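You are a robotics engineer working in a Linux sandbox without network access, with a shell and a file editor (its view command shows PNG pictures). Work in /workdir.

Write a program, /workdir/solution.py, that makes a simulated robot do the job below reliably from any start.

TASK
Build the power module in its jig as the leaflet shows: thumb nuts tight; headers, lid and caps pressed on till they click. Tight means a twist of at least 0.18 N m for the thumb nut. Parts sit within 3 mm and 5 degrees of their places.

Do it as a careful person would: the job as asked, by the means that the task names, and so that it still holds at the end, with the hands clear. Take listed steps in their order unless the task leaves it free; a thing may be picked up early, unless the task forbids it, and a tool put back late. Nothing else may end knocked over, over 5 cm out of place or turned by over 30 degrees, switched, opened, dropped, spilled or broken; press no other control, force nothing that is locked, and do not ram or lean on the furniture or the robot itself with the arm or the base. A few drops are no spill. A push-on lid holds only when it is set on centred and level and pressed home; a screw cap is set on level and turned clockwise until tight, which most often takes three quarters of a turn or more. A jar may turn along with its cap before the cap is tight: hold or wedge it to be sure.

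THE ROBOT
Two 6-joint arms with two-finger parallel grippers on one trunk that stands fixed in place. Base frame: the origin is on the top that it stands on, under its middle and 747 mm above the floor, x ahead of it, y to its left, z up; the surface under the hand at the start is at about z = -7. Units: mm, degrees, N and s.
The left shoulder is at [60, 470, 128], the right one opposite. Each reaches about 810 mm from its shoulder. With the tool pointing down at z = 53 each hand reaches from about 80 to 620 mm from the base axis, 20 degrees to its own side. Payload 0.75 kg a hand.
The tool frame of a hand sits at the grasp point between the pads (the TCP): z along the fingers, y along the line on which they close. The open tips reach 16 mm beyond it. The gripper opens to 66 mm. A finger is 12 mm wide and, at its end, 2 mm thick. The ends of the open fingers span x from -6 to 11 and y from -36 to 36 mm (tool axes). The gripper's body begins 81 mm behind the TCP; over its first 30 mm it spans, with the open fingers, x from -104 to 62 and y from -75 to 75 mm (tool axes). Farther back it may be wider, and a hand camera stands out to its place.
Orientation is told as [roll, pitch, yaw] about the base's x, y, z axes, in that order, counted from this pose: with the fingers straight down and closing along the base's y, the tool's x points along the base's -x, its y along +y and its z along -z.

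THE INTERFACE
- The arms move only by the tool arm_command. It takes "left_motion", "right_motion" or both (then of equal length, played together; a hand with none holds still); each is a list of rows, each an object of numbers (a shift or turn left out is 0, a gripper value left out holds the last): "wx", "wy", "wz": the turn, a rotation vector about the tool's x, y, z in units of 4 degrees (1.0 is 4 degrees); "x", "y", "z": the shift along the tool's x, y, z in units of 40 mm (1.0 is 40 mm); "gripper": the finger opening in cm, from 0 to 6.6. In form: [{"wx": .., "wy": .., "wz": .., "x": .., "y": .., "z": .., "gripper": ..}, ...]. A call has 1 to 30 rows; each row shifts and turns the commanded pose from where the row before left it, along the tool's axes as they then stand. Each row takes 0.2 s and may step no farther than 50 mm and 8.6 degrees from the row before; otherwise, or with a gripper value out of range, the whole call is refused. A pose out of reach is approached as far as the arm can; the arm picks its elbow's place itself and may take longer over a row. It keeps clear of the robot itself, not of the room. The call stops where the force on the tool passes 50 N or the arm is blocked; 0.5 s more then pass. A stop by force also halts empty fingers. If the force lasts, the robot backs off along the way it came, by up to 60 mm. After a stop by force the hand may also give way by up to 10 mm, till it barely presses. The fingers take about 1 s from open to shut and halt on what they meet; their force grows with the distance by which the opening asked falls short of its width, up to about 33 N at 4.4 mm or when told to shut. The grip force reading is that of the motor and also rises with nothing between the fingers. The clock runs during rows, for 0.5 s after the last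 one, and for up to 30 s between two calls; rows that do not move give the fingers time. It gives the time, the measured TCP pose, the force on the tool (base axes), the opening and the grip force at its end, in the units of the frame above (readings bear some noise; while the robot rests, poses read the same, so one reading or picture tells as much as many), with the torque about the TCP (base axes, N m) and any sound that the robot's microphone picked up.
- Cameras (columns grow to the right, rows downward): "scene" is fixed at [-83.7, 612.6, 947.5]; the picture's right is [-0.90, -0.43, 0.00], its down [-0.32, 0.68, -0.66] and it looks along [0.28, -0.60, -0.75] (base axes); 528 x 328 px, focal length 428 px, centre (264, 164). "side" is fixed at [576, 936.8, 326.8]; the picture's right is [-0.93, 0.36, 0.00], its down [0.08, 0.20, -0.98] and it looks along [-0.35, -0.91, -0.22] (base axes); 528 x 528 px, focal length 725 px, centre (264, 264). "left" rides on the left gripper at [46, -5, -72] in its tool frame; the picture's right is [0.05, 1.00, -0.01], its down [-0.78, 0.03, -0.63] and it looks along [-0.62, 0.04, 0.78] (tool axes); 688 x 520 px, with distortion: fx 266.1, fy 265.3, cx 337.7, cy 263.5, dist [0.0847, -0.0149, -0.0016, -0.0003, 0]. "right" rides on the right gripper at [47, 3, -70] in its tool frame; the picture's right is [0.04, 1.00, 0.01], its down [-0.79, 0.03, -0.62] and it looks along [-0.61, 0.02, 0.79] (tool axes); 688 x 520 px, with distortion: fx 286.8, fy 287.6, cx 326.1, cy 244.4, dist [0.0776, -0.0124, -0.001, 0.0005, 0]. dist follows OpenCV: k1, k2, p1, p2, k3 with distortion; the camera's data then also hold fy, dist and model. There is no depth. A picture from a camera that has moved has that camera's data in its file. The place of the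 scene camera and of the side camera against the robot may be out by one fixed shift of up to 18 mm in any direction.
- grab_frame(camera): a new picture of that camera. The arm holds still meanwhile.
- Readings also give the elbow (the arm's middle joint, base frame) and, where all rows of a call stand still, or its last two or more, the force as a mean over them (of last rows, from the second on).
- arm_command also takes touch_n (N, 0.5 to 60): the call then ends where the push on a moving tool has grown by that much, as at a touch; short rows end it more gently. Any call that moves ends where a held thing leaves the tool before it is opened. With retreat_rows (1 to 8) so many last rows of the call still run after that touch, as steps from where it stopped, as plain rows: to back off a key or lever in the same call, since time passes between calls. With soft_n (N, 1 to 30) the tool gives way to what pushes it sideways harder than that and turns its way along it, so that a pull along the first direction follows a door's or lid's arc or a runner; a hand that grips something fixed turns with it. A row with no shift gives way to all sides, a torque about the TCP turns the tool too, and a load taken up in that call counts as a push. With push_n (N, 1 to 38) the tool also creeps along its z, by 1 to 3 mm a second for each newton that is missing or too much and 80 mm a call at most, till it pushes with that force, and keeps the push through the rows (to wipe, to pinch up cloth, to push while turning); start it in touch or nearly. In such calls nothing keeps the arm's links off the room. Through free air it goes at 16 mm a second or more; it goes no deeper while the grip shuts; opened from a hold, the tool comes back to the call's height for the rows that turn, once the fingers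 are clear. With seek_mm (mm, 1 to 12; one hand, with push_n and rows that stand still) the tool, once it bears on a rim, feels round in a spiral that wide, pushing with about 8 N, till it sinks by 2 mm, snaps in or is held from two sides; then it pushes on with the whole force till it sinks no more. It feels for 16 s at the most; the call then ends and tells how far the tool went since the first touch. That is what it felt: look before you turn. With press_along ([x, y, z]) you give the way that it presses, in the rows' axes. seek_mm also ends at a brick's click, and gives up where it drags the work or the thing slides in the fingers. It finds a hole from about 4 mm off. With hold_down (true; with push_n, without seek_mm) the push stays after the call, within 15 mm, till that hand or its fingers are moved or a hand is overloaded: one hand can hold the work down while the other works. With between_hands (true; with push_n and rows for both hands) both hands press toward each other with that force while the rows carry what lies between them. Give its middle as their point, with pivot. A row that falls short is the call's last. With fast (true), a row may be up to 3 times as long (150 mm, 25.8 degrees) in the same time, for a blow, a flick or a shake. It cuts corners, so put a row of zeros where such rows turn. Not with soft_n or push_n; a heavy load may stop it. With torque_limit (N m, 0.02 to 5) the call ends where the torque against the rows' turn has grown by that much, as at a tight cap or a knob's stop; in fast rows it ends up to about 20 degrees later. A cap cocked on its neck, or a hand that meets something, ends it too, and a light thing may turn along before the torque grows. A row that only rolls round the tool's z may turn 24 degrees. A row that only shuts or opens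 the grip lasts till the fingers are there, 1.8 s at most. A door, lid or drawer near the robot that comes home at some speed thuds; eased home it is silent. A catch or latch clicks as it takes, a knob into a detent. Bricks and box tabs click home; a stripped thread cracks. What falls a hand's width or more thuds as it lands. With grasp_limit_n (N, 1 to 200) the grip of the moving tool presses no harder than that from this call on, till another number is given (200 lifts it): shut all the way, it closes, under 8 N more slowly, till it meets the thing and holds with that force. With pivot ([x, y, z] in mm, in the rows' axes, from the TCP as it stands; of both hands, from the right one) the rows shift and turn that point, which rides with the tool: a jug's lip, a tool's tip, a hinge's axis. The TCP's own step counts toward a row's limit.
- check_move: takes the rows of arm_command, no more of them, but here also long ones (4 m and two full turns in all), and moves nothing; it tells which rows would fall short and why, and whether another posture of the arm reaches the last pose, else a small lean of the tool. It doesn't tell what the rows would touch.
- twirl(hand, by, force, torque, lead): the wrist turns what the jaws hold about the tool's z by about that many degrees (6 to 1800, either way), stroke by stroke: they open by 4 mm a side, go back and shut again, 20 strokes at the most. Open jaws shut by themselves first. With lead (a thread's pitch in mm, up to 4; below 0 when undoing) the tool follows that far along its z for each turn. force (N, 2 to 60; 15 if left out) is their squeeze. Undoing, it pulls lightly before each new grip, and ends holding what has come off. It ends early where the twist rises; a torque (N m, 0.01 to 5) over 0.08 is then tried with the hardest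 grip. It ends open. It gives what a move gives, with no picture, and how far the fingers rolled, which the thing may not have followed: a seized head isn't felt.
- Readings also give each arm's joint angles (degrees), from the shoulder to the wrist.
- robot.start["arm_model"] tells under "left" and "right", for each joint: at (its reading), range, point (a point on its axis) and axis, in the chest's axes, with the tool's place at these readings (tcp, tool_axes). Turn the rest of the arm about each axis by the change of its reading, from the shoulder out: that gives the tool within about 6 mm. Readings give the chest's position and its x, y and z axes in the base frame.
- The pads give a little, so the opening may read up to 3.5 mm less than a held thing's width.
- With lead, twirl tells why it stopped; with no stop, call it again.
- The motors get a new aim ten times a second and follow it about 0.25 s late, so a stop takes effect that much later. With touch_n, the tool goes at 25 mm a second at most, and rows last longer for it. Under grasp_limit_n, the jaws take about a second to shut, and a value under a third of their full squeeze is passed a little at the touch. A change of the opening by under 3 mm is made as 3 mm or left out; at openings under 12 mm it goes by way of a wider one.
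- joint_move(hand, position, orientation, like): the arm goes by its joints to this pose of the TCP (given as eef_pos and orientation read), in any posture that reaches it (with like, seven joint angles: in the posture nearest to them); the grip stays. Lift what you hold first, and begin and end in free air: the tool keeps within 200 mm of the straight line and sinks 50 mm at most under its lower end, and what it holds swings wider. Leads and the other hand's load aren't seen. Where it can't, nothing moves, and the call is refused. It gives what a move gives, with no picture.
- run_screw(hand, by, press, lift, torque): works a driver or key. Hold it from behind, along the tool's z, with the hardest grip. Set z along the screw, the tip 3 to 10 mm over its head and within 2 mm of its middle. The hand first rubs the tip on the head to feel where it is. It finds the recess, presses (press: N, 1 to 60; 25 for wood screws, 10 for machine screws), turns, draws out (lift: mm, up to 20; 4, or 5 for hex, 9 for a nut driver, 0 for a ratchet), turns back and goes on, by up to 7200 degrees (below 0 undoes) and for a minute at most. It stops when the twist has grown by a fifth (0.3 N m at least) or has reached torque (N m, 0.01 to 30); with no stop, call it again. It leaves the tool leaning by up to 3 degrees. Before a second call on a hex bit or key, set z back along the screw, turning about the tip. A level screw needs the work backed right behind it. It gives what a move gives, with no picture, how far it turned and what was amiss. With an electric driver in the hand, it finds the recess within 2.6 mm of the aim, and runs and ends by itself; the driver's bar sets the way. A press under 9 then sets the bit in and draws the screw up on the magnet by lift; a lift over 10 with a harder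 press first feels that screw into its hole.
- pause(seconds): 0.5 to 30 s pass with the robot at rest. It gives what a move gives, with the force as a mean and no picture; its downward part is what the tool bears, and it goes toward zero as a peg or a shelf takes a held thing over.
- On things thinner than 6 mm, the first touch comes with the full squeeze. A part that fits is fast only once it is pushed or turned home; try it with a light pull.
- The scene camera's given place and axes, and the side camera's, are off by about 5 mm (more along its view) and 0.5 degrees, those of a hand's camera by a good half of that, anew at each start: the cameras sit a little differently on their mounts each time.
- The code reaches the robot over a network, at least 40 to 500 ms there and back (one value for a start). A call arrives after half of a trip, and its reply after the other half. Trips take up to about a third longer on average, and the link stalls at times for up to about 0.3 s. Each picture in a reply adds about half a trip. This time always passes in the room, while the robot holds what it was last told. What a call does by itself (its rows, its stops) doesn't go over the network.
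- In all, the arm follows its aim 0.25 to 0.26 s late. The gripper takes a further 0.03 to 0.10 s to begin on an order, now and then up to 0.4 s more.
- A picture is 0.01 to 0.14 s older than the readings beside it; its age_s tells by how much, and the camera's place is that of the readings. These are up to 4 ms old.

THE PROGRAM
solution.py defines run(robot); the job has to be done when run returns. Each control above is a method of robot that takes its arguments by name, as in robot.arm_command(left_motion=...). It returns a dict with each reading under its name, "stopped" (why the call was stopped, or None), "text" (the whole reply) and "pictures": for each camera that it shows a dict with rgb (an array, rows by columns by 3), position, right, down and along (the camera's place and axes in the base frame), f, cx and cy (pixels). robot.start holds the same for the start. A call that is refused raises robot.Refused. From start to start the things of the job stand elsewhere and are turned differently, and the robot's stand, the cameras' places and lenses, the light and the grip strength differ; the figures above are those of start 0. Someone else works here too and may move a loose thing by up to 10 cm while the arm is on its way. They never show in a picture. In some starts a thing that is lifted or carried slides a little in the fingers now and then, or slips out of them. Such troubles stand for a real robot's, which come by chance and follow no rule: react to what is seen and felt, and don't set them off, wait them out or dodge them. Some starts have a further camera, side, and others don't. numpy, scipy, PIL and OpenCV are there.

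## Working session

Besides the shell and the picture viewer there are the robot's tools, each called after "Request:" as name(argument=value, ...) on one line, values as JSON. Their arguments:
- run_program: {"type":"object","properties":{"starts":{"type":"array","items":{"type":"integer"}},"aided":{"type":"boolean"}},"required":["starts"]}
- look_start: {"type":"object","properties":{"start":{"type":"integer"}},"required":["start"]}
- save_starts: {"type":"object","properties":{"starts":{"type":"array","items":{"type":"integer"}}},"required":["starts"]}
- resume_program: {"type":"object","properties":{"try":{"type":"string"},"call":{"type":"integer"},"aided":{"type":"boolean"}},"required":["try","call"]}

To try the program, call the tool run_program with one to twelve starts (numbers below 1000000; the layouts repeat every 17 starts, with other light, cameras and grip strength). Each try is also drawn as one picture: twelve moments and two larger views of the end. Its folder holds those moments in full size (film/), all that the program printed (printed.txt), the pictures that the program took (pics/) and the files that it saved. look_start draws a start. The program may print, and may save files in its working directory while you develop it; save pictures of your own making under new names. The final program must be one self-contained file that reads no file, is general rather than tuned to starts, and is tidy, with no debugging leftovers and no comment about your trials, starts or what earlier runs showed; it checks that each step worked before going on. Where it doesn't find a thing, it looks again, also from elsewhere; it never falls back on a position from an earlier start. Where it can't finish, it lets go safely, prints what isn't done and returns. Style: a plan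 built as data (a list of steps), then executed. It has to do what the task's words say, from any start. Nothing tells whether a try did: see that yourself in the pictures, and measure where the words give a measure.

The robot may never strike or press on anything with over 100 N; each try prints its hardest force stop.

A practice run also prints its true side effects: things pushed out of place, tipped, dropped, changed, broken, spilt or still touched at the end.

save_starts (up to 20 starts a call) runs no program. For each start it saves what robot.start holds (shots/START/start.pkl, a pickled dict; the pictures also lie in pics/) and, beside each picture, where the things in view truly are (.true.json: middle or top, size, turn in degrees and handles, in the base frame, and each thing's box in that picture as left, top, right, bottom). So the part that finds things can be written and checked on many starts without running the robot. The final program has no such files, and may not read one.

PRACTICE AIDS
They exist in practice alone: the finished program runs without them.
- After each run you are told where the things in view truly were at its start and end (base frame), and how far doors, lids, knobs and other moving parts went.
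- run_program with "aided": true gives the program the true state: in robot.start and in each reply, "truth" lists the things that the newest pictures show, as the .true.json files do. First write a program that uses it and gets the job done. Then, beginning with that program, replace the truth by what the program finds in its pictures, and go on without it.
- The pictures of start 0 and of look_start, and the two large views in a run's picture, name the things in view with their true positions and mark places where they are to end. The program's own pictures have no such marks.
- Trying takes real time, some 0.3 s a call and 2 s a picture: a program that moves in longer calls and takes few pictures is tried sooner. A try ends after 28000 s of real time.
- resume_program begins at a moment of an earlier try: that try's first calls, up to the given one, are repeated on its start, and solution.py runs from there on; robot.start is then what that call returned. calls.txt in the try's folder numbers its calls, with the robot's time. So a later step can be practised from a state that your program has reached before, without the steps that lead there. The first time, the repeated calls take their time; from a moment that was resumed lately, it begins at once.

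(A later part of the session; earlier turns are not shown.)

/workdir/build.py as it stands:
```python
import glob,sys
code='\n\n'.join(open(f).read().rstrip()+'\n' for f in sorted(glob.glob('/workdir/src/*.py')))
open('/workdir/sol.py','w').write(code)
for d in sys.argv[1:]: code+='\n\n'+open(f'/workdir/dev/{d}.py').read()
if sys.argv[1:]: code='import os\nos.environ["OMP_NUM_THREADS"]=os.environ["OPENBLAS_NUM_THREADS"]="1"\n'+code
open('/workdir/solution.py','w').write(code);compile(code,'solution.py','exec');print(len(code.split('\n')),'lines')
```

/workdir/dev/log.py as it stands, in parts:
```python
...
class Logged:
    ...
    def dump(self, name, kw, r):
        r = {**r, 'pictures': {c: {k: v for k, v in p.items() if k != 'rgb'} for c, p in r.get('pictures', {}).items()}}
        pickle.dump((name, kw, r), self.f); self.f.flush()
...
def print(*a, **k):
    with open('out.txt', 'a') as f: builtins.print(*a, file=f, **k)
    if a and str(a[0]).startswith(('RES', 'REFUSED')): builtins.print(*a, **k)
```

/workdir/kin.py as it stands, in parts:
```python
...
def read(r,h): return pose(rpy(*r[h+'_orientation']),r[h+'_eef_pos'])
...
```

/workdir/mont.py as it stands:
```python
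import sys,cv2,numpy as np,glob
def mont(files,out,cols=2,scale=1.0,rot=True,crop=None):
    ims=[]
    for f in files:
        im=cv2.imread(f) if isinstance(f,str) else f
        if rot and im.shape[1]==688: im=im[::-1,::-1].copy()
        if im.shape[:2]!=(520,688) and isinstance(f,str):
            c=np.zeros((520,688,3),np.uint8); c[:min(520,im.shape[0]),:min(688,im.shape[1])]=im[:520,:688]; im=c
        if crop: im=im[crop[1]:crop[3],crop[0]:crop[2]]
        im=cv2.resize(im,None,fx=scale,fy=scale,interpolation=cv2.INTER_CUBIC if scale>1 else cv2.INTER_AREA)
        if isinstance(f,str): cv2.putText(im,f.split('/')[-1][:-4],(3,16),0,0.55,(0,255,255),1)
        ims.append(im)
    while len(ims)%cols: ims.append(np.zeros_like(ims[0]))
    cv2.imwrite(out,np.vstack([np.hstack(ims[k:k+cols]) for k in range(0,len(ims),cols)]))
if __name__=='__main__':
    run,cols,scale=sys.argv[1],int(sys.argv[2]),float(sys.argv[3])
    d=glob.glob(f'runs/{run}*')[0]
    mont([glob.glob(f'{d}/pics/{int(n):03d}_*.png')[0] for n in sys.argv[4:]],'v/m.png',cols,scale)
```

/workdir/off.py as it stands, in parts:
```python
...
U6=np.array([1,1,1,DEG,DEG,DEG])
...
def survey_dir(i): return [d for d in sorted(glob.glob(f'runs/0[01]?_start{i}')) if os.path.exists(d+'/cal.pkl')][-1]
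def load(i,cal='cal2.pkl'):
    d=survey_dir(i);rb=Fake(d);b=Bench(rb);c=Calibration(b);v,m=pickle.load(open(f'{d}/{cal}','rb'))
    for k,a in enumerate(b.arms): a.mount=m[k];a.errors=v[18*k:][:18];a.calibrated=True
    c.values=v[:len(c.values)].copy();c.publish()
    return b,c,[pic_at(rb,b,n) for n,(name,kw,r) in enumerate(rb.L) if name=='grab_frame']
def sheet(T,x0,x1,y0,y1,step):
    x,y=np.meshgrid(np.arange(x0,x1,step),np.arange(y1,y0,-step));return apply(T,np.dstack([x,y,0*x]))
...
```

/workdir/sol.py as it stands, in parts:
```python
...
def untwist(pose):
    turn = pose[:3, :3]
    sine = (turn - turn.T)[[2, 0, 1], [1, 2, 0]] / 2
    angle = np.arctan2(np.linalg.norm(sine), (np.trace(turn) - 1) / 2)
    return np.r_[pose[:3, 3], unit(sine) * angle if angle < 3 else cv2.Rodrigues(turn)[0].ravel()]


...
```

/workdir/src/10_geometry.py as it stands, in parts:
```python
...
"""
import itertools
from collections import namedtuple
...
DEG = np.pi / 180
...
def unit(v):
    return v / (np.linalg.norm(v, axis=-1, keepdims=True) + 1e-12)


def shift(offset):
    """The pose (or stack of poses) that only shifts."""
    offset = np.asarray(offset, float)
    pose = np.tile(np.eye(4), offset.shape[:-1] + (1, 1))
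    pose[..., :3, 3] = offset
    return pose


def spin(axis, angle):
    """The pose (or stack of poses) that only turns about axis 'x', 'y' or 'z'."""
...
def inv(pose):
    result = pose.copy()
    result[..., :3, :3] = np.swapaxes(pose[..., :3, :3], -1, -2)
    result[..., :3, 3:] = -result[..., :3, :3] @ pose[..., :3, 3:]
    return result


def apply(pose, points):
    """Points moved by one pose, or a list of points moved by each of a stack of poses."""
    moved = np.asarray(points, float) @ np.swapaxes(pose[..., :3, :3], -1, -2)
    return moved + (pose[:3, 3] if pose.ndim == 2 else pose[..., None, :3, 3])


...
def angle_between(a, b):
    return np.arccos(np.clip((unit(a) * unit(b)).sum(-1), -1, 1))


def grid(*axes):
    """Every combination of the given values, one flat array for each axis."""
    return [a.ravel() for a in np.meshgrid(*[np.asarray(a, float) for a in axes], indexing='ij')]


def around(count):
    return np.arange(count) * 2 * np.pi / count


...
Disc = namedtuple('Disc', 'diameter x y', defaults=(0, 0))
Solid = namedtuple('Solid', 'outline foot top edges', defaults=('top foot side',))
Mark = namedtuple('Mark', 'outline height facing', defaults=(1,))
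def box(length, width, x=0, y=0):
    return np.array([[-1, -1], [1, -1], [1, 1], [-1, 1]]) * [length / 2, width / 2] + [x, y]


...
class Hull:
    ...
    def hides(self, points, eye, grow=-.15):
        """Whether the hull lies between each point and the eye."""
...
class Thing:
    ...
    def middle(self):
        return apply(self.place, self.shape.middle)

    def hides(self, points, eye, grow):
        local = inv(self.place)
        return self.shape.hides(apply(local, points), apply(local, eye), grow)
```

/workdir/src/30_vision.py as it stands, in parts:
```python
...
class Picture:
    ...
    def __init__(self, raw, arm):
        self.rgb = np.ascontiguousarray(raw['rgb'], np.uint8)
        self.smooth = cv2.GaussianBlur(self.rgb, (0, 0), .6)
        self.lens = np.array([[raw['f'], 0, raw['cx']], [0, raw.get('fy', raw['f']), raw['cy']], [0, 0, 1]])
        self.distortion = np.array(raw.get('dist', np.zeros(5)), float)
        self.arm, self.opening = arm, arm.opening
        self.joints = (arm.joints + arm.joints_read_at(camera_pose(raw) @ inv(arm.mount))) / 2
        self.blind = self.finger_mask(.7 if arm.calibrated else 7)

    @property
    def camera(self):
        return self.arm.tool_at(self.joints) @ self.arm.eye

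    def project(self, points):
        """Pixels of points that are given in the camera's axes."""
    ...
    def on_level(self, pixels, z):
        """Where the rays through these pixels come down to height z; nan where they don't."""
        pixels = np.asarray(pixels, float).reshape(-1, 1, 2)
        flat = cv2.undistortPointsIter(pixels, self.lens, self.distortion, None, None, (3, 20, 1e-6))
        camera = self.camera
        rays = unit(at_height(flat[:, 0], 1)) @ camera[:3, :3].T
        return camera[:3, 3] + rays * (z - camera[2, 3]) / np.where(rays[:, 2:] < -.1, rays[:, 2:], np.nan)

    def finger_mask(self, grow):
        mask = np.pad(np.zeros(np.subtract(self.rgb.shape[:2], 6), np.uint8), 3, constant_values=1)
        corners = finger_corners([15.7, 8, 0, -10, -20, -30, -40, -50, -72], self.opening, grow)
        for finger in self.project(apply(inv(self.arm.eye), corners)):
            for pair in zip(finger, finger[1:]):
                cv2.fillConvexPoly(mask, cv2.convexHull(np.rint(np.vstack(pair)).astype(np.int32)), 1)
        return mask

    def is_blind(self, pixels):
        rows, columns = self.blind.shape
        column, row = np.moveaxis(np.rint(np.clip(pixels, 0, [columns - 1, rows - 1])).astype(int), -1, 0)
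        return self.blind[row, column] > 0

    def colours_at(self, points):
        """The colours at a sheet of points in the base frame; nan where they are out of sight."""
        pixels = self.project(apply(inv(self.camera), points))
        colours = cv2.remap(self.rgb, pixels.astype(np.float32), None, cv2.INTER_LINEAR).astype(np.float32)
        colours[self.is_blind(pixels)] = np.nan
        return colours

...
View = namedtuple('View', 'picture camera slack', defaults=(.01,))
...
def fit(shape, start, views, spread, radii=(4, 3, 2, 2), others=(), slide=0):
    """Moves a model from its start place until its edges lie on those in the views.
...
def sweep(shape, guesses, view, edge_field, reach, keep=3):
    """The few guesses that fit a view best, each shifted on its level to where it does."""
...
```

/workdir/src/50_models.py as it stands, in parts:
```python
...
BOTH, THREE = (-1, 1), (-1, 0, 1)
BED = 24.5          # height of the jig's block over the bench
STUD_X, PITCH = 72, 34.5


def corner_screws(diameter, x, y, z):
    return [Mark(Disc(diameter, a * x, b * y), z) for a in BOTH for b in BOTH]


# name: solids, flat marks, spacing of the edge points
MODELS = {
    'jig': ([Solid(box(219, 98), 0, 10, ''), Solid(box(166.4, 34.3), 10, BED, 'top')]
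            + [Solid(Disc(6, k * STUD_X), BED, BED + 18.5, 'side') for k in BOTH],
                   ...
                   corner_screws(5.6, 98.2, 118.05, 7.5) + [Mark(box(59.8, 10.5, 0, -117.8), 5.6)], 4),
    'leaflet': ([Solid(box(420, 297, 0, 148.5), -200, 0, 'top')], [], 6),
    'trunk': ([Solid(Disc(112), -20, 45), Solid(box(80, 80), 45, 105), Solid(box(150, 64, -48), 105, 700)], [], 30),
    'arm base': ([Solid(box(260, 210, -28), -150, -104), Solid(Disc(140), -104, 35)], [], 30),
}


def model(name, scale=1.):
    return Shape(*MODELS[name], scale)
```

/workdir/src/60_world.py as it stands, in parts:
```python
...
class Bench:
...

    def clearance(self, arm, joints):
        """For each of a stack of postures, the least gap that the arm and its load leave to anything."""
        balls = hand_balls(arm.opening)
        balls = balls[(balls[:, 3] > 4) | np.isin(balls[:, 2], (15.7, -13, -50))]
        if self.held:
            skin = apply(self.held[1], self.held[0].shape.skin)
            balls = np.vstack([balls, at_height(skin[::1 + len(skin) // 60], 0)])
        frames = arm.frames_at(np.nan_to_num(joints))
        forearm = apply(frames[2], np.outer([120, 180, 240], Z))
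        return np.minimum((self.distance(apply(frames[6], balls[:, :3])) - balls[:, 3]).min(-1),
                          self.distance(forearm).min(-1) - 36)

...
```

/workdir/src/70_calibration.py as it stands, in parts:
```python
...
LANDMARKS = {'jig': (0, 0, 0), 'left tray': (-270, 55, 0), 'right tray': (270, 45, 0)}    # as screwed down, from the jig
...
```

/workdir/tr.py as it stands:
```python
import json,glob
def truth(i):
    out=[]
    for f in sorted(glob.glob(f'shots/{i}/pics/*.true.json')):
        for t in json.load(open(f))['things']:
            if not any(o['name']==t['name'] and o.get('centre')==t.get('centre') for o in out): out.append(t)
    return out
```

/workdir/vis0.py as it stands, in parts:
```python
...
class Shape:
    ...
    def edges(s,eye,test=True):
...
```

View /workdir/v/m.png

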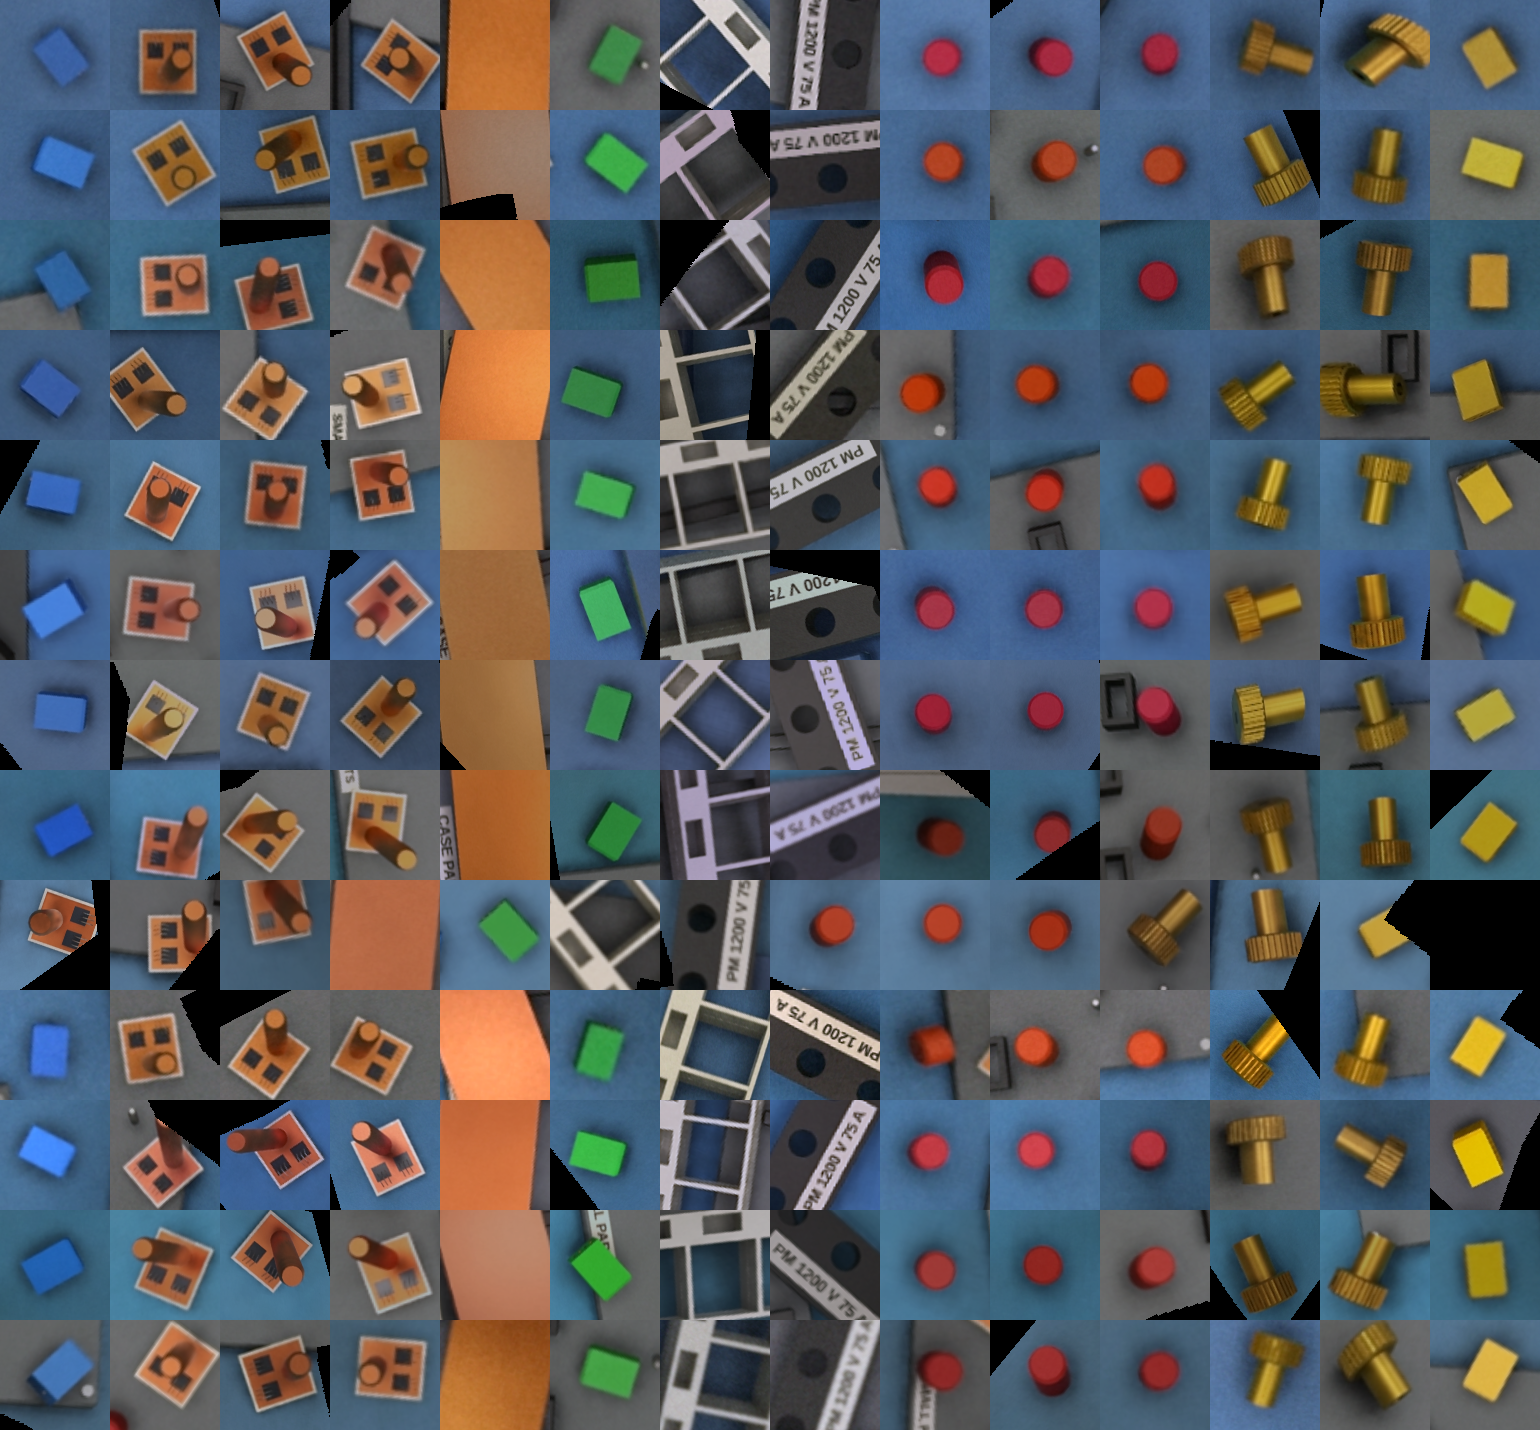

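```bash
cd /workdir && python3 - <<'E'
from tr import truth
for i in range(17):
    print(i,[(t['name'].split()[-1][:4],t.get('tilt'),t['centre'][2]) for t in truth(i) if t['name']!='leaflet' and (t.get('tilt') or 0)>0])
print(truth(0)[3])
import numpy as np
A=np.array([t['centre'] for i in range(17) for t in truth(i) if t['name']!='leaflet']);print(A.min(0),A.max(0))
E
cat lay.py | head -30
```

```text
0 [('hous', 5, 7.0), ('subs', 10, 13.0), ('nut', 90, 5.0), ('nut', 90, 5.0), ('head', 90, -4.0), ('head', 90, 2.0), ('head', 90, -4.0), ('lid', 5, 4.0)]
1 [('hous', 7, 8.0), ('nut', 90, 6.0), ('nut', 90, 6.0), ('head', 90, -4.0), ('head', 90, -4.0), ('head', 90, 2.0)]
2 [('hous', 7, 16.0), ('nut', 90, 17.0), ('nut', 90, 11.0), ('head', 69, 6.0), ('head', 90, 1.0), ('head', 90, 1.0)]
3 [('hous', 11, 10.0), ('subs', 13, 18.0), ('nut', 90, 8.0), ('nut', 90, 14.0), ('head', 90, -1.0), ('head', 90, -1.0), ('head', 69, 4.0), ('lid', 1, 10.0)]
4 [('hous', 13, 19.0), ('nut', 90, 12.0), ('nut', 90, 12.0), ('head', 90, 3.0), ('head', 90, 3.0), ('head', 90, 8.0), ('lid', 5, 11.0)]
5 [('nut', 90, 17.0), ('nut', 90, 11.0), ('head', 90, 2.0), ('head', 104, 7.0), ('head', 90, 2.0)]
6 [('nut', 90, 5.0), ('nut', 90, 11.0), ('head', 90, -3.0), ('head', 90, -3.0), ('head', 90, -3.0)]
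7 [('hous', 7, 14.0), ('nut', 90, 13.0), ('nut', 90, 7.0), ('head', 90, -1.0), ('head', 90, -1.0), ('head', 90, -1.0)]
8 [('hous', 7, 15.0), ('nut', 90, 18.0), ('nut', 90, 12.0), ('head', 90, 3.0), ('head', 90, 3.0), ('lid', 2, 14.0)]
9 [('nut', 90, 4.0), ('nut', 90, 10.0), ('head', 90, -5.0), ('head', 90, -5.0), ('head', 90, -5.0), ('cap', 88, 0.0)]
10 [('hous', 11, 9.0), ('nut', 90, 15.0), ('nut', 90, 9.0), ('head', 90, 0.0), ('head', 90, 0.0), ('head', 90, 6.0)]
11 [('hous', 4, 5.0), ('nut', 90, 7.0), ('nut', 90, 7.0), ('head', 90, -2.0), ('head', 73, 3.0), ('head', 90, -2.0)]
12 [('hous', 8, 5.0), ('nut', 90, 6.0), ('nut', 90, 6.0), ('head', 90, -3.0), ('head', 90, 3.0), ('head', 90, -3.0), ('lid', 3, 4.0)]
13 [('hous', 2, 6.0), ('subs', 15, 17.0), ('nut', 90, 8.0), ('nut', 90, 14.0), ('head', 90, 5.0), ('head', 90, 5.0), ('head', 90, 5.0), ('lid', 4, 7.0)]
14 [('nut', 90, 18.0), ('nut', 90, 12.0), ('head', 90, 9.0), ('head', 90, 3.0), ('head', 90, 3.0), ('lid', 6, 8.0)]
15 [('subs', 12, 21.0), ('nut', 90, 13.0), ('nut', 90, 13.0), ('head', 90, 3.0), ('head', 90, 3.0), ('head', 90, 3.0), ('lid', 5, 12.0)]
16 [('hous', 4, 2.0), ('nut', 90, 9.0), ('nut', 90, 3.0), ('head', 90, 0.0), ('head', 90, -5.0), ('head', 90, -5.0)]
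{'name': 'chip substrate', 'centre': [300.0, -266.0, 16.0], 'size': [29.0, 33.0, 35.0], 'yaw': -151.0, 'tilt': 0, 'foot_top_z': [-2.0, 33.0]}
[   0. -471.   -5.] [573. 452.  24.]
from tr import *
import numpy as np,cv2
ims=[]
col={'copper':(0,128,255),'module h':(200,200,200),'chip':(0,80,160),'thumb':(0,200,200),'blue':(255,60,0),'green':(0,200,0),'yellow':(0,255,255),'module l':(90,90,90),'terminal':(0,0,255),'leaf':(255,255,255)}
S=.4
def px(p): return tuple(np.rint([(620-p[1])*S,(760-p[0])*S]).astype(int))
for i in range(17):
    im=np.full((int(900*S),int(1240*S),3),30,np.uint8)
    for c in ((0,0),(60,470),(60,-470)): cv2.circle(im,px(c),int(55*S),(120,120,120),1)
    for c in ((60,470),(60,-470)): cv2.circle(im,px(c),int(590*S),(70,70,70),1)
    for t in truth(i):
        c=[v for k,v in col.items() if t['name'].startswith(k)][0];a=np.radians(t['yaw']);R=np.array([[np.cos(a),-np.sin(a)],[np.sin(a),np.cos(a)]])
        sz=np.array(t['size'][:2]) if t['tilt']<45 else np.array(t['size'])[[0,2]]
        P=np.array([[-1,-1],[1,-1],[1,1],[-1,1]])*sz/2@R.T+t['centre'][:2]
        P=np.array([px(p) for p in P]);(cv2.polylines(im,[P],True,c) if t['name']=='leaflet' else cv2.fillPoly(im,[P],c))
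        if t['tilt'] not in (0,90): cv2.putText(im,str(t['tilt']),px(np.array(t['centre'])+[0,-20,0]),0,.35,(255,255,255))
    cv2.putText(im,str(i),(5,20),0,.6,(0,255,0));im[-1]=255;im[:,-1]=255;ims.append(im)
from mont import mont
mont(ims[:9],'v/m.png',3,1,False);mont(ims[9:],'v/m1.png',3,1,False)
```

```bash
cd /workdir && python3 - <<'E'
s=open('src/50_models.py').read()
s=s.replace("""def corner_screws(diameter, x, y, z):
    return [Mark(Disc(diameter, a * x, b * y), z) for a in BOTH for b in BOTH]
""","""def corner_screws(diameter, x, y, z):
    return [Mark(Disc(diameter, a * x, b * y), z) for a in BOTH for b in BOTH]


def stud_holes(z):
    return [Mark(Disc(7.15, k * STUD_X), z) for k in BOTH]
""")
s=s.replace("""Solid(Disc(140), -104, 35)], [], 30),
""","""Solid(Disc(140), -104, 35)], [], 30),
    'plate': ([Solid(box(164, 53.8), 0, 4, 'top side')], stud_holes(4), 4),
    'housing': ([Solid(box(106, 54), 0, 16, 'top side'), Solid(box(164, 40), 0, 6, 'top side')],
                stud_holes(6) + [Mark(box(32.2, 36.2, k * PITCH, 6.5), 16) for k in THREE]
                + [Mark(box(19, 9, k * PITCH, -20.4), 16) for k in THREE], 4),
    'nut': ([Solid(Disc(14.8), 0, 23, 'side foot'), Solid(Disc(26.4), 23, 34.4)],
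            [Mark(Disc(6.3), 0, -1), Mark(Disc(6.3), 34.4)], 2),
    'substrate': ([Solid(box(31.2, 35.2), 0, 1.6, 'top'), Solid(Disc(11.8, 0, 8), 1.6, 33.8, 'side foot'),
                   Solid(Disc(9, 0, 8), 33.8, 36.4, 'top')], [Mark(box(9, 9, k * 7, -6), 2) for k in BOTH], 2),
    'header': ([Solid(box(18.1, 7.9), 1.6, 26.1, 'top side'), Solid(box(16.6, 6), 0, 1.6, 'foot')], [], 1.5),
    'lid': ([Solid(box(112, 41.5), 8, 15, 'top side'), Solid(box(100, 33), 0, 8, '')],
            [Mark(Disc(14.8, k * PITCH, 8.2), 15) for k in THREE] + [Mark(box(70.1, 13.1, 0, -11), 15)], 3),
    'cap': ([Solid(Disc(18.9), 0, 12.9), Solid(Disc(16.1), 12.9, 14.5, 'top')], [Mark(Disc(12.5), 0, -1)], 2),
""")
s+='''

# A kind of part: its model, its colour and range of hues, how many there are, how often it matches
# itself in a turn about its upright, and the ways in which it can rest on the bench.
Kind = namedtuple('Kind', 'model colour hues count symmetry rests')
UPRIGHT, LYING, ON_EDGE, ON_HEAD = np.eye(4), spin('x', 90 * DEG), spin('y', 90 * DEG), spin('x', np.pi)
TIPPED = [spin('x', 120 * DEG), spin('x', -97 * DEG), spin('y', 107 * DEG), spin('y', -107 * DEG)]
ANY_HUE = (-60, 300)
KINDS = {
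    'plate': Kind('plate', 'warm', (0, 50), 1, 2, [UPRIGHT]),
    'housing': Kind('housing', 'white', ANY_HUE, 1, 1, [UPRIGHT]),
    'nut': Kind('nut', 'warm', (24, 64), 2, 12, [LYING, UPRIGHT, ON_HEAD]),
    'substrate': Kind('substrate', 'warm', (-10, 52), 3, 1, [UPRIGHT] + TIPPED),
    'blue header': Kind('header', 'blue', ANY_HUE, 1, 2, [LYING, UPRIGHT, ON_EDGE]),
    'green header': Kind('header', 'green', ANY_HUE, 1, 2, [LYING, UPRIGHT, ON_EDGE]),
    'yellow header': Kind('header', 'warm', (32, 75), 1, 2, [LYING, UPRIGHT, ON_EDGE]),
    'lid': Kind('lid', 'white', ANY_HUE, 1, 1, [UPRIGHT]),
    'cap': Kind('cap', 'warm', (-40, 26), 3, 12, [UPRIGHT, LYING, ON_HEAD]),
}


@dataclass(eq=False)
class Part(Thing):
    score: float = 0.           # how well it fitted the pictures
    seated: bool = False
    ends_known: bool = True     # false while it may be the other way up

    @property
    def kind(self):
        return KINDS[self.name]
'''
open('src/50_models.py','w').write(s)
E
cat > src/75_finding.py <<'E'
# ---------------------------------------------------------------- finding the parts

Spot = namedtuple('Spot', 'picture colour pixel radius area hue rank')


def sheet(place, length, width, step):
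    """A sheet of points round a place's origin, in rows as seen from its upper side."""
    x, y = np.meshgrid(np.arange(-length / 2, length / 2, step), np.arange(width / 2, -width / 2, -step))
    return apply(place, np.dstack([x, y, 0 * x]))


def hue_of(rgb):
    """Degrees from -60 (magenta) over 0 (red) and 120 (green) to 300."""
    return (cv2.cvtColor(np.float32(rgb).reshape(1, 1, 3), cv2.COLOR_RGB2HSV)[0, 0, 0] + 60) % 360 - 60


def colour_mask(picture, colour):
    red, green, blue = cv2.split(picture.smooth / np.float32(picture.arm.grey))
    if colour == 'warm':
        mask = (red > 1.45 * np.minimum(blue, green) + .05) & (red > .8 * green) & (red > blue)
    elif colour == 'green':
        mask = green > 1.35 * np.maximum(red, blue) + .05
    else:
        level = blue - red if colour == 'blue' else np.minimum(red, blue)
        nearby = cv2.medianBlur(np.uint8(np.clip(level[::4, ::4] * 100, 0, 255)), 25)
        nearby = cv2.resize(nearby, level.shape[::-1]) / np.float32(100)
        if colour == 'blue':
            mask = (level > 1.2 * nearby + .05) & (blue > 1.7 * red + .1) & (blue > 1.25 * green)
        else:
            mask = (level > np.clip(1.3 * nearby, .85, 1.4)) & (level > .7 * np.maximum(np.maximum(red, blue), green))
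    return np.uint8(mask & (picture.blind == 0))


def colour_match(view, part, others):
    """How much more the part's colour shows within its outline than just round it, from -1 to 1."""
    size = np.linalg.norm(part.shape.high - part.shape.low) + 10
    points = sheet(shift(part.middle - view.camera[:3, 3]) @ view.camera, 1.3 * size, 1.3 * size, size / 24).reshape(-1, 3)
    pixels, eye = view.picture.project(apply(inv(view.camera), points)), view.camera[:3, 3]
    points = points + size * unit(points - eye)
    free = ~view.picture.is_blind(pixels)
    for other in others:
        free &= ~other.hides(points, eye, 1)
    column, row = np.rint(pixels[free]).astype(int).T
    coloured = view.picture.mask(part.kind.colour)[row, column]
    core, body, halo = [part.hides(points[free], eye, grow) for grow in (-.5, 1.5, 5)]
    return coloured[core].sum() / (core.sum() + 1) - coloured[halo & ~body].sum() / ((halo & ~body).sum() + 1)


class Finder:
    """Keeps the bench's list of loose parts true to what the hand cameras show."""

    def __init__(self, bench):
        self.bench = bench
        self.shapes = {name: model(kind.model, bench.scale) for name, kind in KINDS.items()}

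    def blocked(self, picture, points, things, grow):
        return np.any([thing.hides(points, picture.camera[:3, 3], grow) for thing in things] + [0 * points[:, 0]], 0)

    def spots(self, picture, colours):
        """Patches of these colours that lie on the bench."""
        eye, tall = picture.camera[:3, 3], [thing for name, thing in self.bench.fixtures.items() if name not in LANDMARKS]
        for colour in colours:
            count, labels, stats, middles = cv2.connectedComponentsWithStats(picture.mask(colour))
            for k in np.flatnonzero(stats[1:, 4] > 50) + 1:
                at, beside, below = picture.on_level(middles[k] + [[0, 0], [1, 0], [0, 1]], self.bench.top + 10)
                area = stats[k, 4] * abs(np.cross(beside - at, below - at) @ unit(eye - at))
                slant, distance = angle_between(eye - at, Z), np.linalg.norm(eye - at)
                if area > 70 and slant < 62 * DEG and distance < 480 and not self.blocked(picture, at[None], tall, 0)[0]:
                    patch = np.uint8(labels == k)
                    cut = (cv2.dilate(patch, None) & picture.blind).any()
                    hue = hue_of(np.array(cv2.mean(picture.smooth, patch)[:3]) / picture.arm.grey)
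                    yield Spot(picture, colour, middles[k], stats[k, 2:4].max() / 2, area, hue, distance * (1 + slant ** 2 + 2 * cut))

    def views_of(self, point, size, pictures, most=4):
        """The few pictures that show a place best, from directions that differ."""
        ranks = {}
        for picture in pictures:
            corners = apply(inv(picture.camera), point + size * np.r_[np.eye(3)[:2], -np.eye(3)[:2], [0 * Z]])
            hidden = (picture.is_blind(picture.project(corners)) | (corners[:, 2] < 20)).mean()
            slant = angle_between(picture.camera[:3, 3] - point, Z)
            if hidden < .5 and np.linalg.norm(corners[-1]) < 480 and slant < 70 * DEG \
                    and not self.blocked(picture, point[None] + 4 * Z, self.bench.fixtures.values(), 0)[0]:
                ranks[picture] = np.linalg.norm(corners[-1]) * (1 + slant ** 2 / 3 + 3 * hidden)
        chosen = []
        while ranks and len(chosen) < most:
            best = min(ranks, key=ranks.get)
            chosen.append(View(best, best.camera, .5))
            ranks = {picture: rank for picture, rank in ranks.items()
                     if angle_between(picture.camera[:3, 3] - point, chosen[-1].camera[:3, 3] - point) > 12 * DEG}
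        return chosen

    def neighbours(self, part, reach=90):
        return [other for other in self.bench.parts
                if other is not part and other.shape.distance(apply(inv(other.place), part.middle[None]))[0] < reach]

    def measure(self, part, views, spread=(5, 5, 5, 10, 10, 12), radii=(5, 4, 3, 2, 2), slide=0):
        """Fits a part to the views, and rates it by edges and colour together."""
        others = self.neighbours(part)
        found = fit(part.shape, part.place, views, spread, radii, others, slide)
        moved = Part(part.name, part.shape, found.place)
        match = 1 if part.kind.colour == 'white' else np.median([colour_match(view, moved, others) for view in views])
        return found._replace(score=found.score * np.clip(.4 + .7 * match, 0, 1)), found.score, match

    def resting(self, name, spot):
        """The places where a part of this kind could rest so as to look like the spot."""
        kind, shape = KINDS[name], self.shapes[name]
        for rest in kind.rests:
            count = 24 if shape.high[0] < 30 else 72
            turns = spin('z', around(count)[:count // kind.symmetry if abs(rest[2, 2]) > .99 else count])
            height = -apply(rest, shape.skin - shape.middle)[:, 2].min()
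            at = spot.picture.on_level(spot.pixel, self.bench.top + 3 + height)[0]
            at = spot.picture.on_level(spot.pixel, self.bench.floor(at, shape.high[0] / 2) + height)[0]
            yield shift(at) @ turns @ rest @ shift(-shape.middle)

    def identify(self, spot, names, pictures):
        """The part that explains a spot best."""
        view, best = View(spot.picture, spot.picture.camera), None
        edge_field = cv2.GaussianBlur(spot.picture.edge_field(), (0, 0), 1 + spot.radius / 50)
        for name in names:
            kind, shape = KINDS[name], self.shapes[name]
            sides = np.sort(shape.high - shape.low)
            if kind.colour != spot.colour or not kind.hues[0] <= spot.hue <= kind.hues[1] \
                    or not (.07 if kind.colour == 'white' else .2) < spot.area / sides[1:].prod() < 2.6:
                continue
            guesses = np.vstack(list(self.resting(name, spot)))
            for place in sweep(shape, guesses, view, edge_field, int(3 + spot.radius / 3), 3):
                part = Part(name, shape, fit(shape, place, [view], (5, 5, 1.5, 5, 5, 10), (5, 4, 3)).place)
                views = self.views_of(part.middle, sides[1] / 2, pictures) or [view]
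                found, a, b = self.measure(part, views, slide=7)
                part.place, part.score, part.dbg = found.place, found.score, (a, b, len(views))
                if best is None or part.score > best.score:
                    best = part
        return best

    def discover(self, pictures, names):
        """Adds the parts that the pictures show and that aren't known yet."""
        colours = {KINDS[name].colour for name in names}
        tried = []
        for spot in sorted((spot for picture in pictures for spot in self.spots(picture, colours)), key=lambda spot: spot.rank):
            at = spot.picture.on_level(spot.pixel, self.bench.top)
            alike = [part for part in self.bench.parts if part.kind.colour == spot.colour]
            if self.blocked(spot.picture, at, alike, 2)[0] \
                    or sum(colour == spot.colour and np.linalg.norm(at - place) < 20 for colour, place in tried) > 1:
                continue
            tried.append((spot.colour, at))
            part = self.identify(spot, names, pictures)
            if part: self.log.append(part)
            if part and part.score > .5:
                self.bench.parts.append(part)
E
python3 - <<'E'
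s=open('/workdir/src/30_vision.py').read()
s=s.replace("""        self.blind = self.finger_mask(.7 if arm.calibrated else 7)
""","""        self.blind = self.finger_mask(.7 if arm.calibrated else 7)
        self.mask = functools.cache(functools.partial(colour_mask, self))
""")
open('/workdir/src/30_vision.py','w').write(s)
s=open('/workdir/src/10_geometry.py').read()
s=s.replace("import itertools","import functools\nimport itertools")
open('/workdir/src/10_geometry.py','w').write(s)
s=open('/workdir/src/60_world.py').read()
s=s.replace("""    def clearance(self, arm, joints):""",'''    def floor(self, point, reach):
        """The height of what is fixed in place under a point, or within reach of it."""
        x, y, z = grid(np.linspace(-reach, reach, 11), np.linspace(-reach, reach, 3), np.arange(1, 60))
        column = np.c_[x + point[0], y + point[1], z + self.top]
        firm = [self.fixtures[name] for name in LANDMARKS] + [part for part in self.parts if part.seated]
        inside = np.any([thing.shape.distance(apply(inv(thing.place), column)) < 0 for thing in firm], 0)
        return column[inside, 2].max(initial=self.top)

    def clearance(self, arm, joints):''')
open('/workdir/src/60_world.py','w').write(s)
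s=open('/workdir/off.py').read()
s=s.replace("def sheet(T,x0","def sheet2(T,x0")
s+='''
def load2(i):
    from tr import truth
    b,c,P=load(i)
    for a in b.arms:
        a.grey=np.nanmedian(np.vstack([p.colours_at(sheet(b.fixtures[n].place@shift([0,0,5.5]),180,220,12)).reshape(-1,3) for n in ('left tray','right tray') for p in P if p.arm is a]),0)
    l=[x for x in truth(i) if x['name']=='leaflet'][0]
    b.fixtures['leaflet']=Thing('leaflet',model('leaflet'),shift([*l['centre'][:2],b.top])@spin('z',l['yaw']*DEG)@shift([0,-96,0])@spin('x',63*DEG))
    return b,c,P
'''
open('/workdir/off.py','w').write(s)
E
cd /workdir; python3 build.py; cat > a4.py <<'E'
from off import *
from tr import truth
for i in map(int,sys.argv[1:]):
    b,c,P=load2(i);T=[t for t in truth(i) if t['name']!='leaflet'];F=Finder(b);F.log=[];t0=time.time()
    F.discover(P,list(KINDS));print('== start',i,'time %.1f'%(time.time()-t0),len(b.parts),len(F.log));got=[];o=[];w=[]
    for p in F.log:
        t=min(T,key=lambda t:np.linalg.norm(t['centre']-p.middle));d=np.linalg.norm(t['centre']-p.middle)
        ok=d<5 and all(x in t['name'] for x in p.name.split());tilt=angle_between(p.place[:3,2],Z)/DEG
        if ok and p in b.parts: got.append(t)
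        txt='%s %.2f(%.2f %.2f %d)'%(p.name[:5],p.score,*p.dbg)
        if ok: o.append(txt+('' if min(abs(tilt-t['tilt']),abs(180-tilt-t['tilt']) if 'head' in p.name else 99)<4 else ' TILT %d/%d'%(tilt,t['tilt'])))
        elif p.score>.3: w.append(txt+' near %s %d'%(t['name'][-6:],d))
    print('  ',', '.join(sorted(o)));print('   WRONG',w,'MISSED',[(t['name'],t['centre']) for t in T if t not in got])
    pickle.dump([(p.name,p.place) for p in b.parts],open(survey_dir(i)+'/parts.pkl','wb'))
E
python3 a4.py 0 1 2 3 4 5 > /tmp/o1 2>&1 & python3 a4.py 6 7 8 9 10 12 13 >/tmp/o2 2>&1; wait; cat /tmp/o1 /tmp/o2
```

```text
1050 lines
== start 0 time 89.5 17 197
   blue  0.75(0.82 0.74 4), cap 0.75(0.75 0.94 4), cap 0.79(0.79 0.98 4), cap 0.80(0.80 0.99 4), green 0.86(0.86 0.99 4) TILT 94/90, housi 0.97(0.97 1.00 4), lid 0.90(0.90 1.00 4), nut 0.78(0.78 0.88 4), plate 0.98(0.98 0.99 4), subst 0.87(0.90 0.80 4), subst 0.90(0.95 0.78 4), yello 0.87(0.87 0.94 4)
   WRONG ['lid 0.34(0.34 1.00 4) near al cap 77', 'lid 0.33(0.33 1.00 4) near al cap 80', 'subst 0.38(0.58 0.36 4) near strate 19', 'lid 0.30(0.30 1.00 4) near al cap 107', 'lid 0.35(0.35 1.00 4) near le lid 45', 'housi 0.32(0.32 1.00 4) near ousing 64', 'nut 0.66(0.67 0.83 4) near mb nut 5', 'lid 0.37(0.37 1.00 4) near  plate 51', 'subst 0.87(0.92 0.79 4) near strate 5', 'housi 0.38(0.38 1.00 4) near ousing 62', 'blue  0.34(0.42 0.57 4) near strate 32', 'lid 0.33(0.33 1.00 4) near le lid 88', 'lid 0.58(0.58 1.00 4) near le lid 17', 'lid 0.39(0.39 1.00 4) near  plate 53', 'lid 0.39(0.39 1.00 1) near mb nut 160', 'lid 0.35(0.35 1.00 2) near ousing 236', 'lid 0.40(0.40 1.00 1) near ousing 216', 'plate 0.34(0.44 0.55 2) near ousing 296', 'lid 0.43(0.43 1.00 4) near  plate 46', 'blue  0.32(0.53 0.30 2) near ousing 180', 'lid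 0.32(0.32 1.00 3) near  plate 466', 'blue  0.36(0.50 0.43 1) near ousing 283', 'lid 0.36(0.36 1.00 1) near ousing 517', 'lid 0.58(0.58 1.00 1) near header 190', 'lid 0.53(0.53 1.00 1) near  plate 520', 'lid 0.31(0.31 1.00 3) near  plate 461'] MISSED [('chip substrate', [194.0, -455.0, 13.0]), ('thumb nut', [427.0, -471.0, 5.0])]
== start 1 time 72.5 14 197
   blue  0.85(0.85 0.94 4), cap 0.78(0.78 0.99 4), cap 0.86(0.86 0.99 4), green 0.90(0.90 0.99 4), housi 0.96(0.96 1.00 4), lid 0.91(0.91 1.00 4), nut 0.77(0.77 0.91 4), nut 0.79(0.79 0.94 4), plate 0.98(0.98 0.96 4), subst 0.73(0.79 0.74 4), subst 0.89(0.96 0.76 4), subst 0.92(0.96 0.80 4), yello 0.87(0.87 0.99 4)
   WRONG ['cap 0.75(0.75 0.98 4) near al cap 5', 'lid 0.31(0.31 1.00 4) near  plate 89', 'lid 0.31(0.31 1.00 4) near  plate 49', 'lid 0.32(0.32 1.00 4) near  plate 51', 'lid 0.30(0.30 1.00 4) near mb nut 111', 'lid 0.37(0.37 1.00 1) near le lid 185', 'lid 0.32(0.32 1.00 4) near ousing 70', 'lid 0.33(0.33 1.00 2) near  plate 319', 'lid 0.31(0.31 1.00 1) near al cap 140', 'lid 0.33(0.33 1.00 2) near  plate 320', 'lid 0.49(0.49 1.00 1) near header 323', 'lid 0.31(0.31 1.00 1) near  plate 363', 'yello 0.34(0.49 0.41 1) near al cap 247', 'lid 0.48(0.48 1.00 1) near header 329', 'lid 0.49(0.49 1.00 1) near header 317', 'lid 0.42(0.42 1.00 1) near header 293', 'lid 0.33(0.33 1.00 1) near strate 249'] MISSED [('terminal cap', [465.0, -309.0, 0.0])]
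== start 2 time 90.9 14 200
   blue  0.82(0.82 0.91 4), cap 0.79(0.79 0.98 4), cap 0.80(0.80 0.99 4), cap 0.82(0.82 0.96 4), green 0.92(0.92 0.99 4), nut 0.72(0.72 0.91 4), nut 0.76(0.76 0.97 4), subst 0.82(0.88 0.75 4), subst 0.90(0.96 0.76 4), subst 0.90(0.96 0.77 4), yello 0.83(0.83 0.98 4)
   WRONG ['lid 0.93(0.93 1.00 4) near le lid 5', 'lid 0.32(0.32 1.00 4) near header 59', 'lid 0.33(0.33 1.00 4) near header 59', 'lid 0.30(0.30 1.00 4) near header 89', 'lid 0.35(0.35 1.00 4) near header 97', 'lid 0.31(0.31 1.00 4) near  plate 60', 'lid 0.37(0.37 1.00 4) near header 58', 'plate 0.97(0.97 0.99 4) near  plate 5', 'blue  0.33(0.84 -0.01 1) near strate 81', 'housi 0.98(0.98 1.00 4) near ousing 5', 'lid 0.30(0.30 1.00 4) near  plate 76', 'lid 0.33(0.33 1.00 4) near ousing 69', 'lid 0.31(0.31 1.00 4) near  plate 43', 'lid 0.31(0.31 1.00 3) near al cap 184', 'lid 0.32(0.32 1.00 4) near header 98', 'plate 0.45(0.53 0.63 1) near mb nut 293', 'lid 0.46(0.46 1.00 2) near al cap 359', 'lid 0.32(0.32 1.00 4) near  plate 65', 'lid 0.48(0.48 1.00 2) near al cap 352', 'lid 0.47(0.47 1.00 2) near al cap 348', 'lid 0.46(0.46 1.00 2) near al cap 317', 'lid 0.32(0.32 1.00 1) near ousing 396'] MISSED [('copper base plate', [204.0, 302.0, 13.0]), ('module housing', [325.0, 399.0, 16.0]), ('module lid', [367.0, 114.0, 5.0])]
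Traceback (most recent call last):
  File "/workdir/a4.py", line 4, in <module>
    b,c,P=load2(i);T=[t for t in truth(i) if t['name']!='leaflet'];F=Finder(b);F.log=[];t0=time.time()
          ~~~~~^^^
  File "/workdir/off.py", line 49, in load2
    l=[x for x in truth(i) if x['name']=='leaflet'][0]
      ~~~~~~~~~~~~~~~~~~~~~~~~~~~~~~~~~~~~~~~~~~~~~^^^
IndexError: list index out of range
== start 6 time 31.5 17 53
   blue  0.88(0.88 0.94 4), cap 0.78(0.78 0.99 4), cap 0.85(0.85 0.99 4), cap 0.85(0.85 0.99 4), green 0.92(0.92 0.94 4), housi 0.97(0.97 1.00 4), lid 0.90(0.90 1.00 4), nut 0.77(0.77 0.88 4), nut 0.80(0.80 0.94 4), plate 0.99(0.99 0.99 4), subst 0.84(0.91 0.75 3), subst 0.85(0.92 0.75 3), subst 0.86(0.92 0.76 4), yello 0.90(0.90 0.99 4)
   WRONG ['lid 0.31(0.31 1.00 4) near al cap 104', 'lid 0.35(0.35 1.00 4) near al cap 111', 'housi 0.32(0.32 1.00 4) near ousing 64', 'lid 0.30(0.30 1.00 4) near strate 81', 'lid 0.41(0.41 1.00 4) near  plate 47', 'lid 0.37(0.37 1.00 4) near ousing 114', 'lid 0.56(0.56 1.00 1) near al cap 128', 'lid 0.33(0.33 1.00 1) near header 195', 'lid 0.35(0.35 1.00 1) near strate 178', 'lid 0.79(0.79 1.00 1) near  plate 349', 'lid 0.44(0.44 1.00 1) near header 276', 'lid 0.53(0.53 1.00 1) near header 288', 'lid 0.38(0.38 1.00 1) near header 387'] MISSED []
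== start 7 time 59.4 16 94
   cap 0.83(0.83 0.99 4), subst 0.90(0.95 0.79 4), subst 0.93(0.96 0.81 4), yello 0.81(0.81 0.99 4)
   WRONG ['blue  0.87(0.87 0.95 4) near header 5', 'nut 0.70(0.70 0.94 4) near mb nut 6', 'green 0.92(0.92 0.99 4) near header 5', 'subst 0.89(0.96 0.76 4) near strate 5', 'cap 0.80(0.80 0.99 4) near al cap 5', 'lid 0.89(0.89 1.00 4) near le lid 6', 'housi 0.96(0.96 1.00 4) near ousing 6', 'plate 0.95(0.95 0.99 4) near  plate 6', 'nut 0.75(0.75 0.97 4) near mb nut 6', 'lid 0.34(0.34 1.00 4) near  plate 52', 'cap 0.73(0.73 0.92 4) near al cap 7', 'lid 0.30(0.30 1.00 4) near header 51', 'lid 0.34(0.34 1.00 4) near strate 32', 'lid 0.36(0.36 1.00 4) near strate 38', 'lid 0.31(0.31 1.00 2) near header 261', 'yello 0.78(0.79 0.84 1) near strate 323', 'lid 0.38(0.38 1.00 1) near header 278', 'lid 0.36(0.36 1.00 1) near  plate 313', 'lid 0.55(0.55 1.00 1) near header 320', 'lid 0.42(0.42 1.00 2) near header 334', 'lid 0.41(0.41 1.00 2) near header 372', 'lid 0.45(0.45 1.00 2) near header 367', 'lid 0.39(0.39 1.00 2) near header 373'] MISSED [('copper base plate', [209.0, 337.0, 11.0]), ('module housing', [296.0, 280.0, 14.0]), ('chip substrate', [362.0, 110.0, 12.0]), ('thumb nut', [446.0, -130.0, 13.0]), ('thumb nut', [390.0, -17.0, 7.0]), ('blue signal header', [203.0, 31.0, -1.0]), ('green signal header', [285.0, -87.0, -1.0]), ('module lid', [363.0, 424.0, 8.0]), ('terminal cap', [573.0, -105.0, 2.0]), ('terminal cap', [217.0, -35.0, 2.0])]
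== start 8 time 38.7 14 82
   cap 0.74(0.74 0.99 4), lid 0.83(0.83 1.00 4), plate 0.95(0.95 0.99 4)
   WRONG ['lid 0.35(0.35 1.00 4) near le lid 100', 'lid 0.31(0.31 1.00 4) near al cap 92', 'blue  0.87(0.87 0.87 4) near header 38', 'nut 0.78(0.78 0.98 4) near mb nut 8', 'subst 0.92(0.98 0.78 4) near strate 7', 'cap 0.77(0.77 0.99 4) near al cap 7', 'lid 0.32(0.32 1.00 4) near  plate 24', 'nut 0.82(0.82 0.94 4) near mb nut 6', 'cap 0.83(0.83 0.99 4) near al cap 5', 'subst 0.85(0.91 0.77 4) near strate 6', 'green 0.92(0.92 0.98 4) near header 7', 'housi 0.94(0.94 1.00 4) near ousing 6', 'yello 0.87(0.87 0.96 4) near header 6', 'subst 0.82(0.87 0.78 4) near strate 9', 'blue  0.34(0.57 0.29 1) near le lid 45', 'lid 0.38(0.38 1.00 1) near ousing 315', 'lid 0.37(0.37 1.00 1) near  plate 307', 'lid 0.40(0.40 1.00 2) near header 319', 'housi 0.33(0.33 1.00 1) near al cap 86', 'housi 0.40(0.40 1.00 1) near strate 296', 'lid 0.37(0.37 1.00 2) near header 360', 'lid 0.37(0.37 1.00 1) near strate 407', 'housi 0.33(0.33 1.00 1) near ousing 266', 'lid 0.40(0.40 1.00 2) near header 291', 'lid 0.45(0.45 1.00 1) near header 328', 'lid 0.31(0.31 1.00 2) near strate 204', 'lid 0.41(0.41 1.00 1) near header 235'] MISSED [('module housing', [448.0, 405.0, 15.0]), ('chip substrate', [367.0, -36.0, 17.0]), ('chip substrate', [292.0, -307.0, 23.0]), ('chip substrate', [536.0, -197.0, 17.0]), ('thumb nut', [384.0, -226.0, 18.0]), ('thumb nut', [374.0, 68.0, 12.0]), ('green signal header', [255.0, -382.0, 3.0]), ('yellow signal header', [145.0, -227.0, 3.0]), ('terminal cap', [370.0, 15.0, 6.0]), ('terminal cap', [437.0, -41.0, 6.0])]
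Traceback (most recent call last):
  File "/workdir/a4.py", line 4, in <module>
    b,c,P=load2(i);T=[t for t in truth(i) if t['name']!='leaflet'];F=Finder(b);F.log=[];t0=time.time()
          ~~~~~^^^
  File "/workdir/off.py", line 49, in load2
    l=[x for x in truth(i) if x['name']=='leaflet'][0]
      ~~~~~~~~~~~~~~~~~~~~~~~~~~~~~~~~~~~~~~~~~~~~~^^^
IndexError: list index out of range
```

```bash
cd /workdir && python3 - <<'E'
s=open('src/50_models.py').read()
s=s.replace("""    'leaflet': ([Solid(box(420, 297, 0, 148.5), -200, 0, 'top')], [], 6),
""","""    'leaflet': ([Solid(box(420, 297, 0, 148.5), -200, 0, 'top')], [Mark(box(150, 67.3, *TOP_VIEW[:2]), .1)], 4),
    'room for the leaflet': ([Solid(box(560, 310, 0, 155), -200, 0)], [], 30),
""").replace("STUD_X, PITCH = 72, 34.5\n","STUD_X, PITCH = 72, 34.5\nTOP_VIEW = (105.8, 46, 0)   # where the leaflet shows the module from above\n")
open('src/50_models.py','w').write(s)
E
python3 build.py; cat > a5.py <<'E'
from off import *
ims=[]
for i in (0,1,2,3,4,5,6,7,8,9,10,12,13):
    b,c,P=load(i);J=b.fixtures['jig'].place;sh=model('leaflet')
    V=[View(p,p.camera,.5) for p in (P[-1],[p for p in P if p.arm.side=='left'][-1])]
    x,y=grid(np.arange(-60,61,20),np.arange(180,271,15));t0=time.time()
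    G=sweep(sh,J@shift(np.c_[x,y,0*x+3])@spin('x',63*DEG),V[0],cv2.GaussianBlur(P[-1].edge_field(),(0,0),2.5),16,3)
    f=max([fit(sh,g,V,(15,15,3,2,2,4),(9,7,5,4,3,2)) for g in G],key=lambda f:f.score)
    print(i,round(f.score,2),f.count,untwist(inv(J)@f.place@spin('x',-63*DEG))/U6,round(time.time()-t0,1))
    pickle.dump(f.place,open(survey_dir(i)+'/leaf.pkl','wb'))
    im=np.nan_to_num(P[-1].colours_at(sheet(f.place@shift(TOP_VIEW),230,110,.5)))[...,::-1].astype(np.uint8).copy()
    for x,y in sh.edges[:,:2]-TOP_VIEW[:2]: cv2.circle(im,(int(2*x+230),int(110-2*y)),1,(255,0,255),-1)
    for k in THREE: cv2.circle(im,(int(2*23.6*k+230),int(110+2*13.6)),1,(0,0,255),-1)
    ims.append(im)
mont(ims,'v/m.png',4,.9,False)
E
python3 a5.py
```

```text
1052 lines
0 0.66 635 [-46.44 219.76   5.43  -3.12  -0.83   0.36] 0.1
1 0.78 591 [ -6.31 242.54   4.79  -2.34  -0.06  -0.83] 0.1
2 0.79 670 [ -7.8  210.38   6.64  -3.2   -0.06  -0.67] 0.1
3 0.74 629 [ 45.23 229.48   8.57  -3.95  -0.04  -1.14] 0.1
4 0.59 689 [-25.14 186.2    5.58  -2.74  -0.26  -1.25] 0.1
5 0.75 673 [ -4.32 231.82   4.2   -2.16   0.04  -3.67] 0.1
6 0.8 664 [ 19.52 224.57   4.46  -2.3    0.01   1.78] 0.1
7 0.74 688 [-35.91 213.92   4.2   -2.16  -0.07  -0.88] 0.1
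8 0.63 649 [-55.31 217.62   4.52  -1.3    0.03   1.95] 0.1
9 0.77 613 [-47.37 216.76   5.26  -2.24   0.05   1.06] 0.1
10 0.73 653 [-19.63 241.64   5.26  -2.48   0.03  -0.67] 0.1
12 0.75 656 [ 36.38 199.83   6.58  -3.26  -0.05  -0.41] 0.1
13 0.78 661 [ 11.67 234.81   4.39  -2.27  -0.01   3.09] 0.1
```

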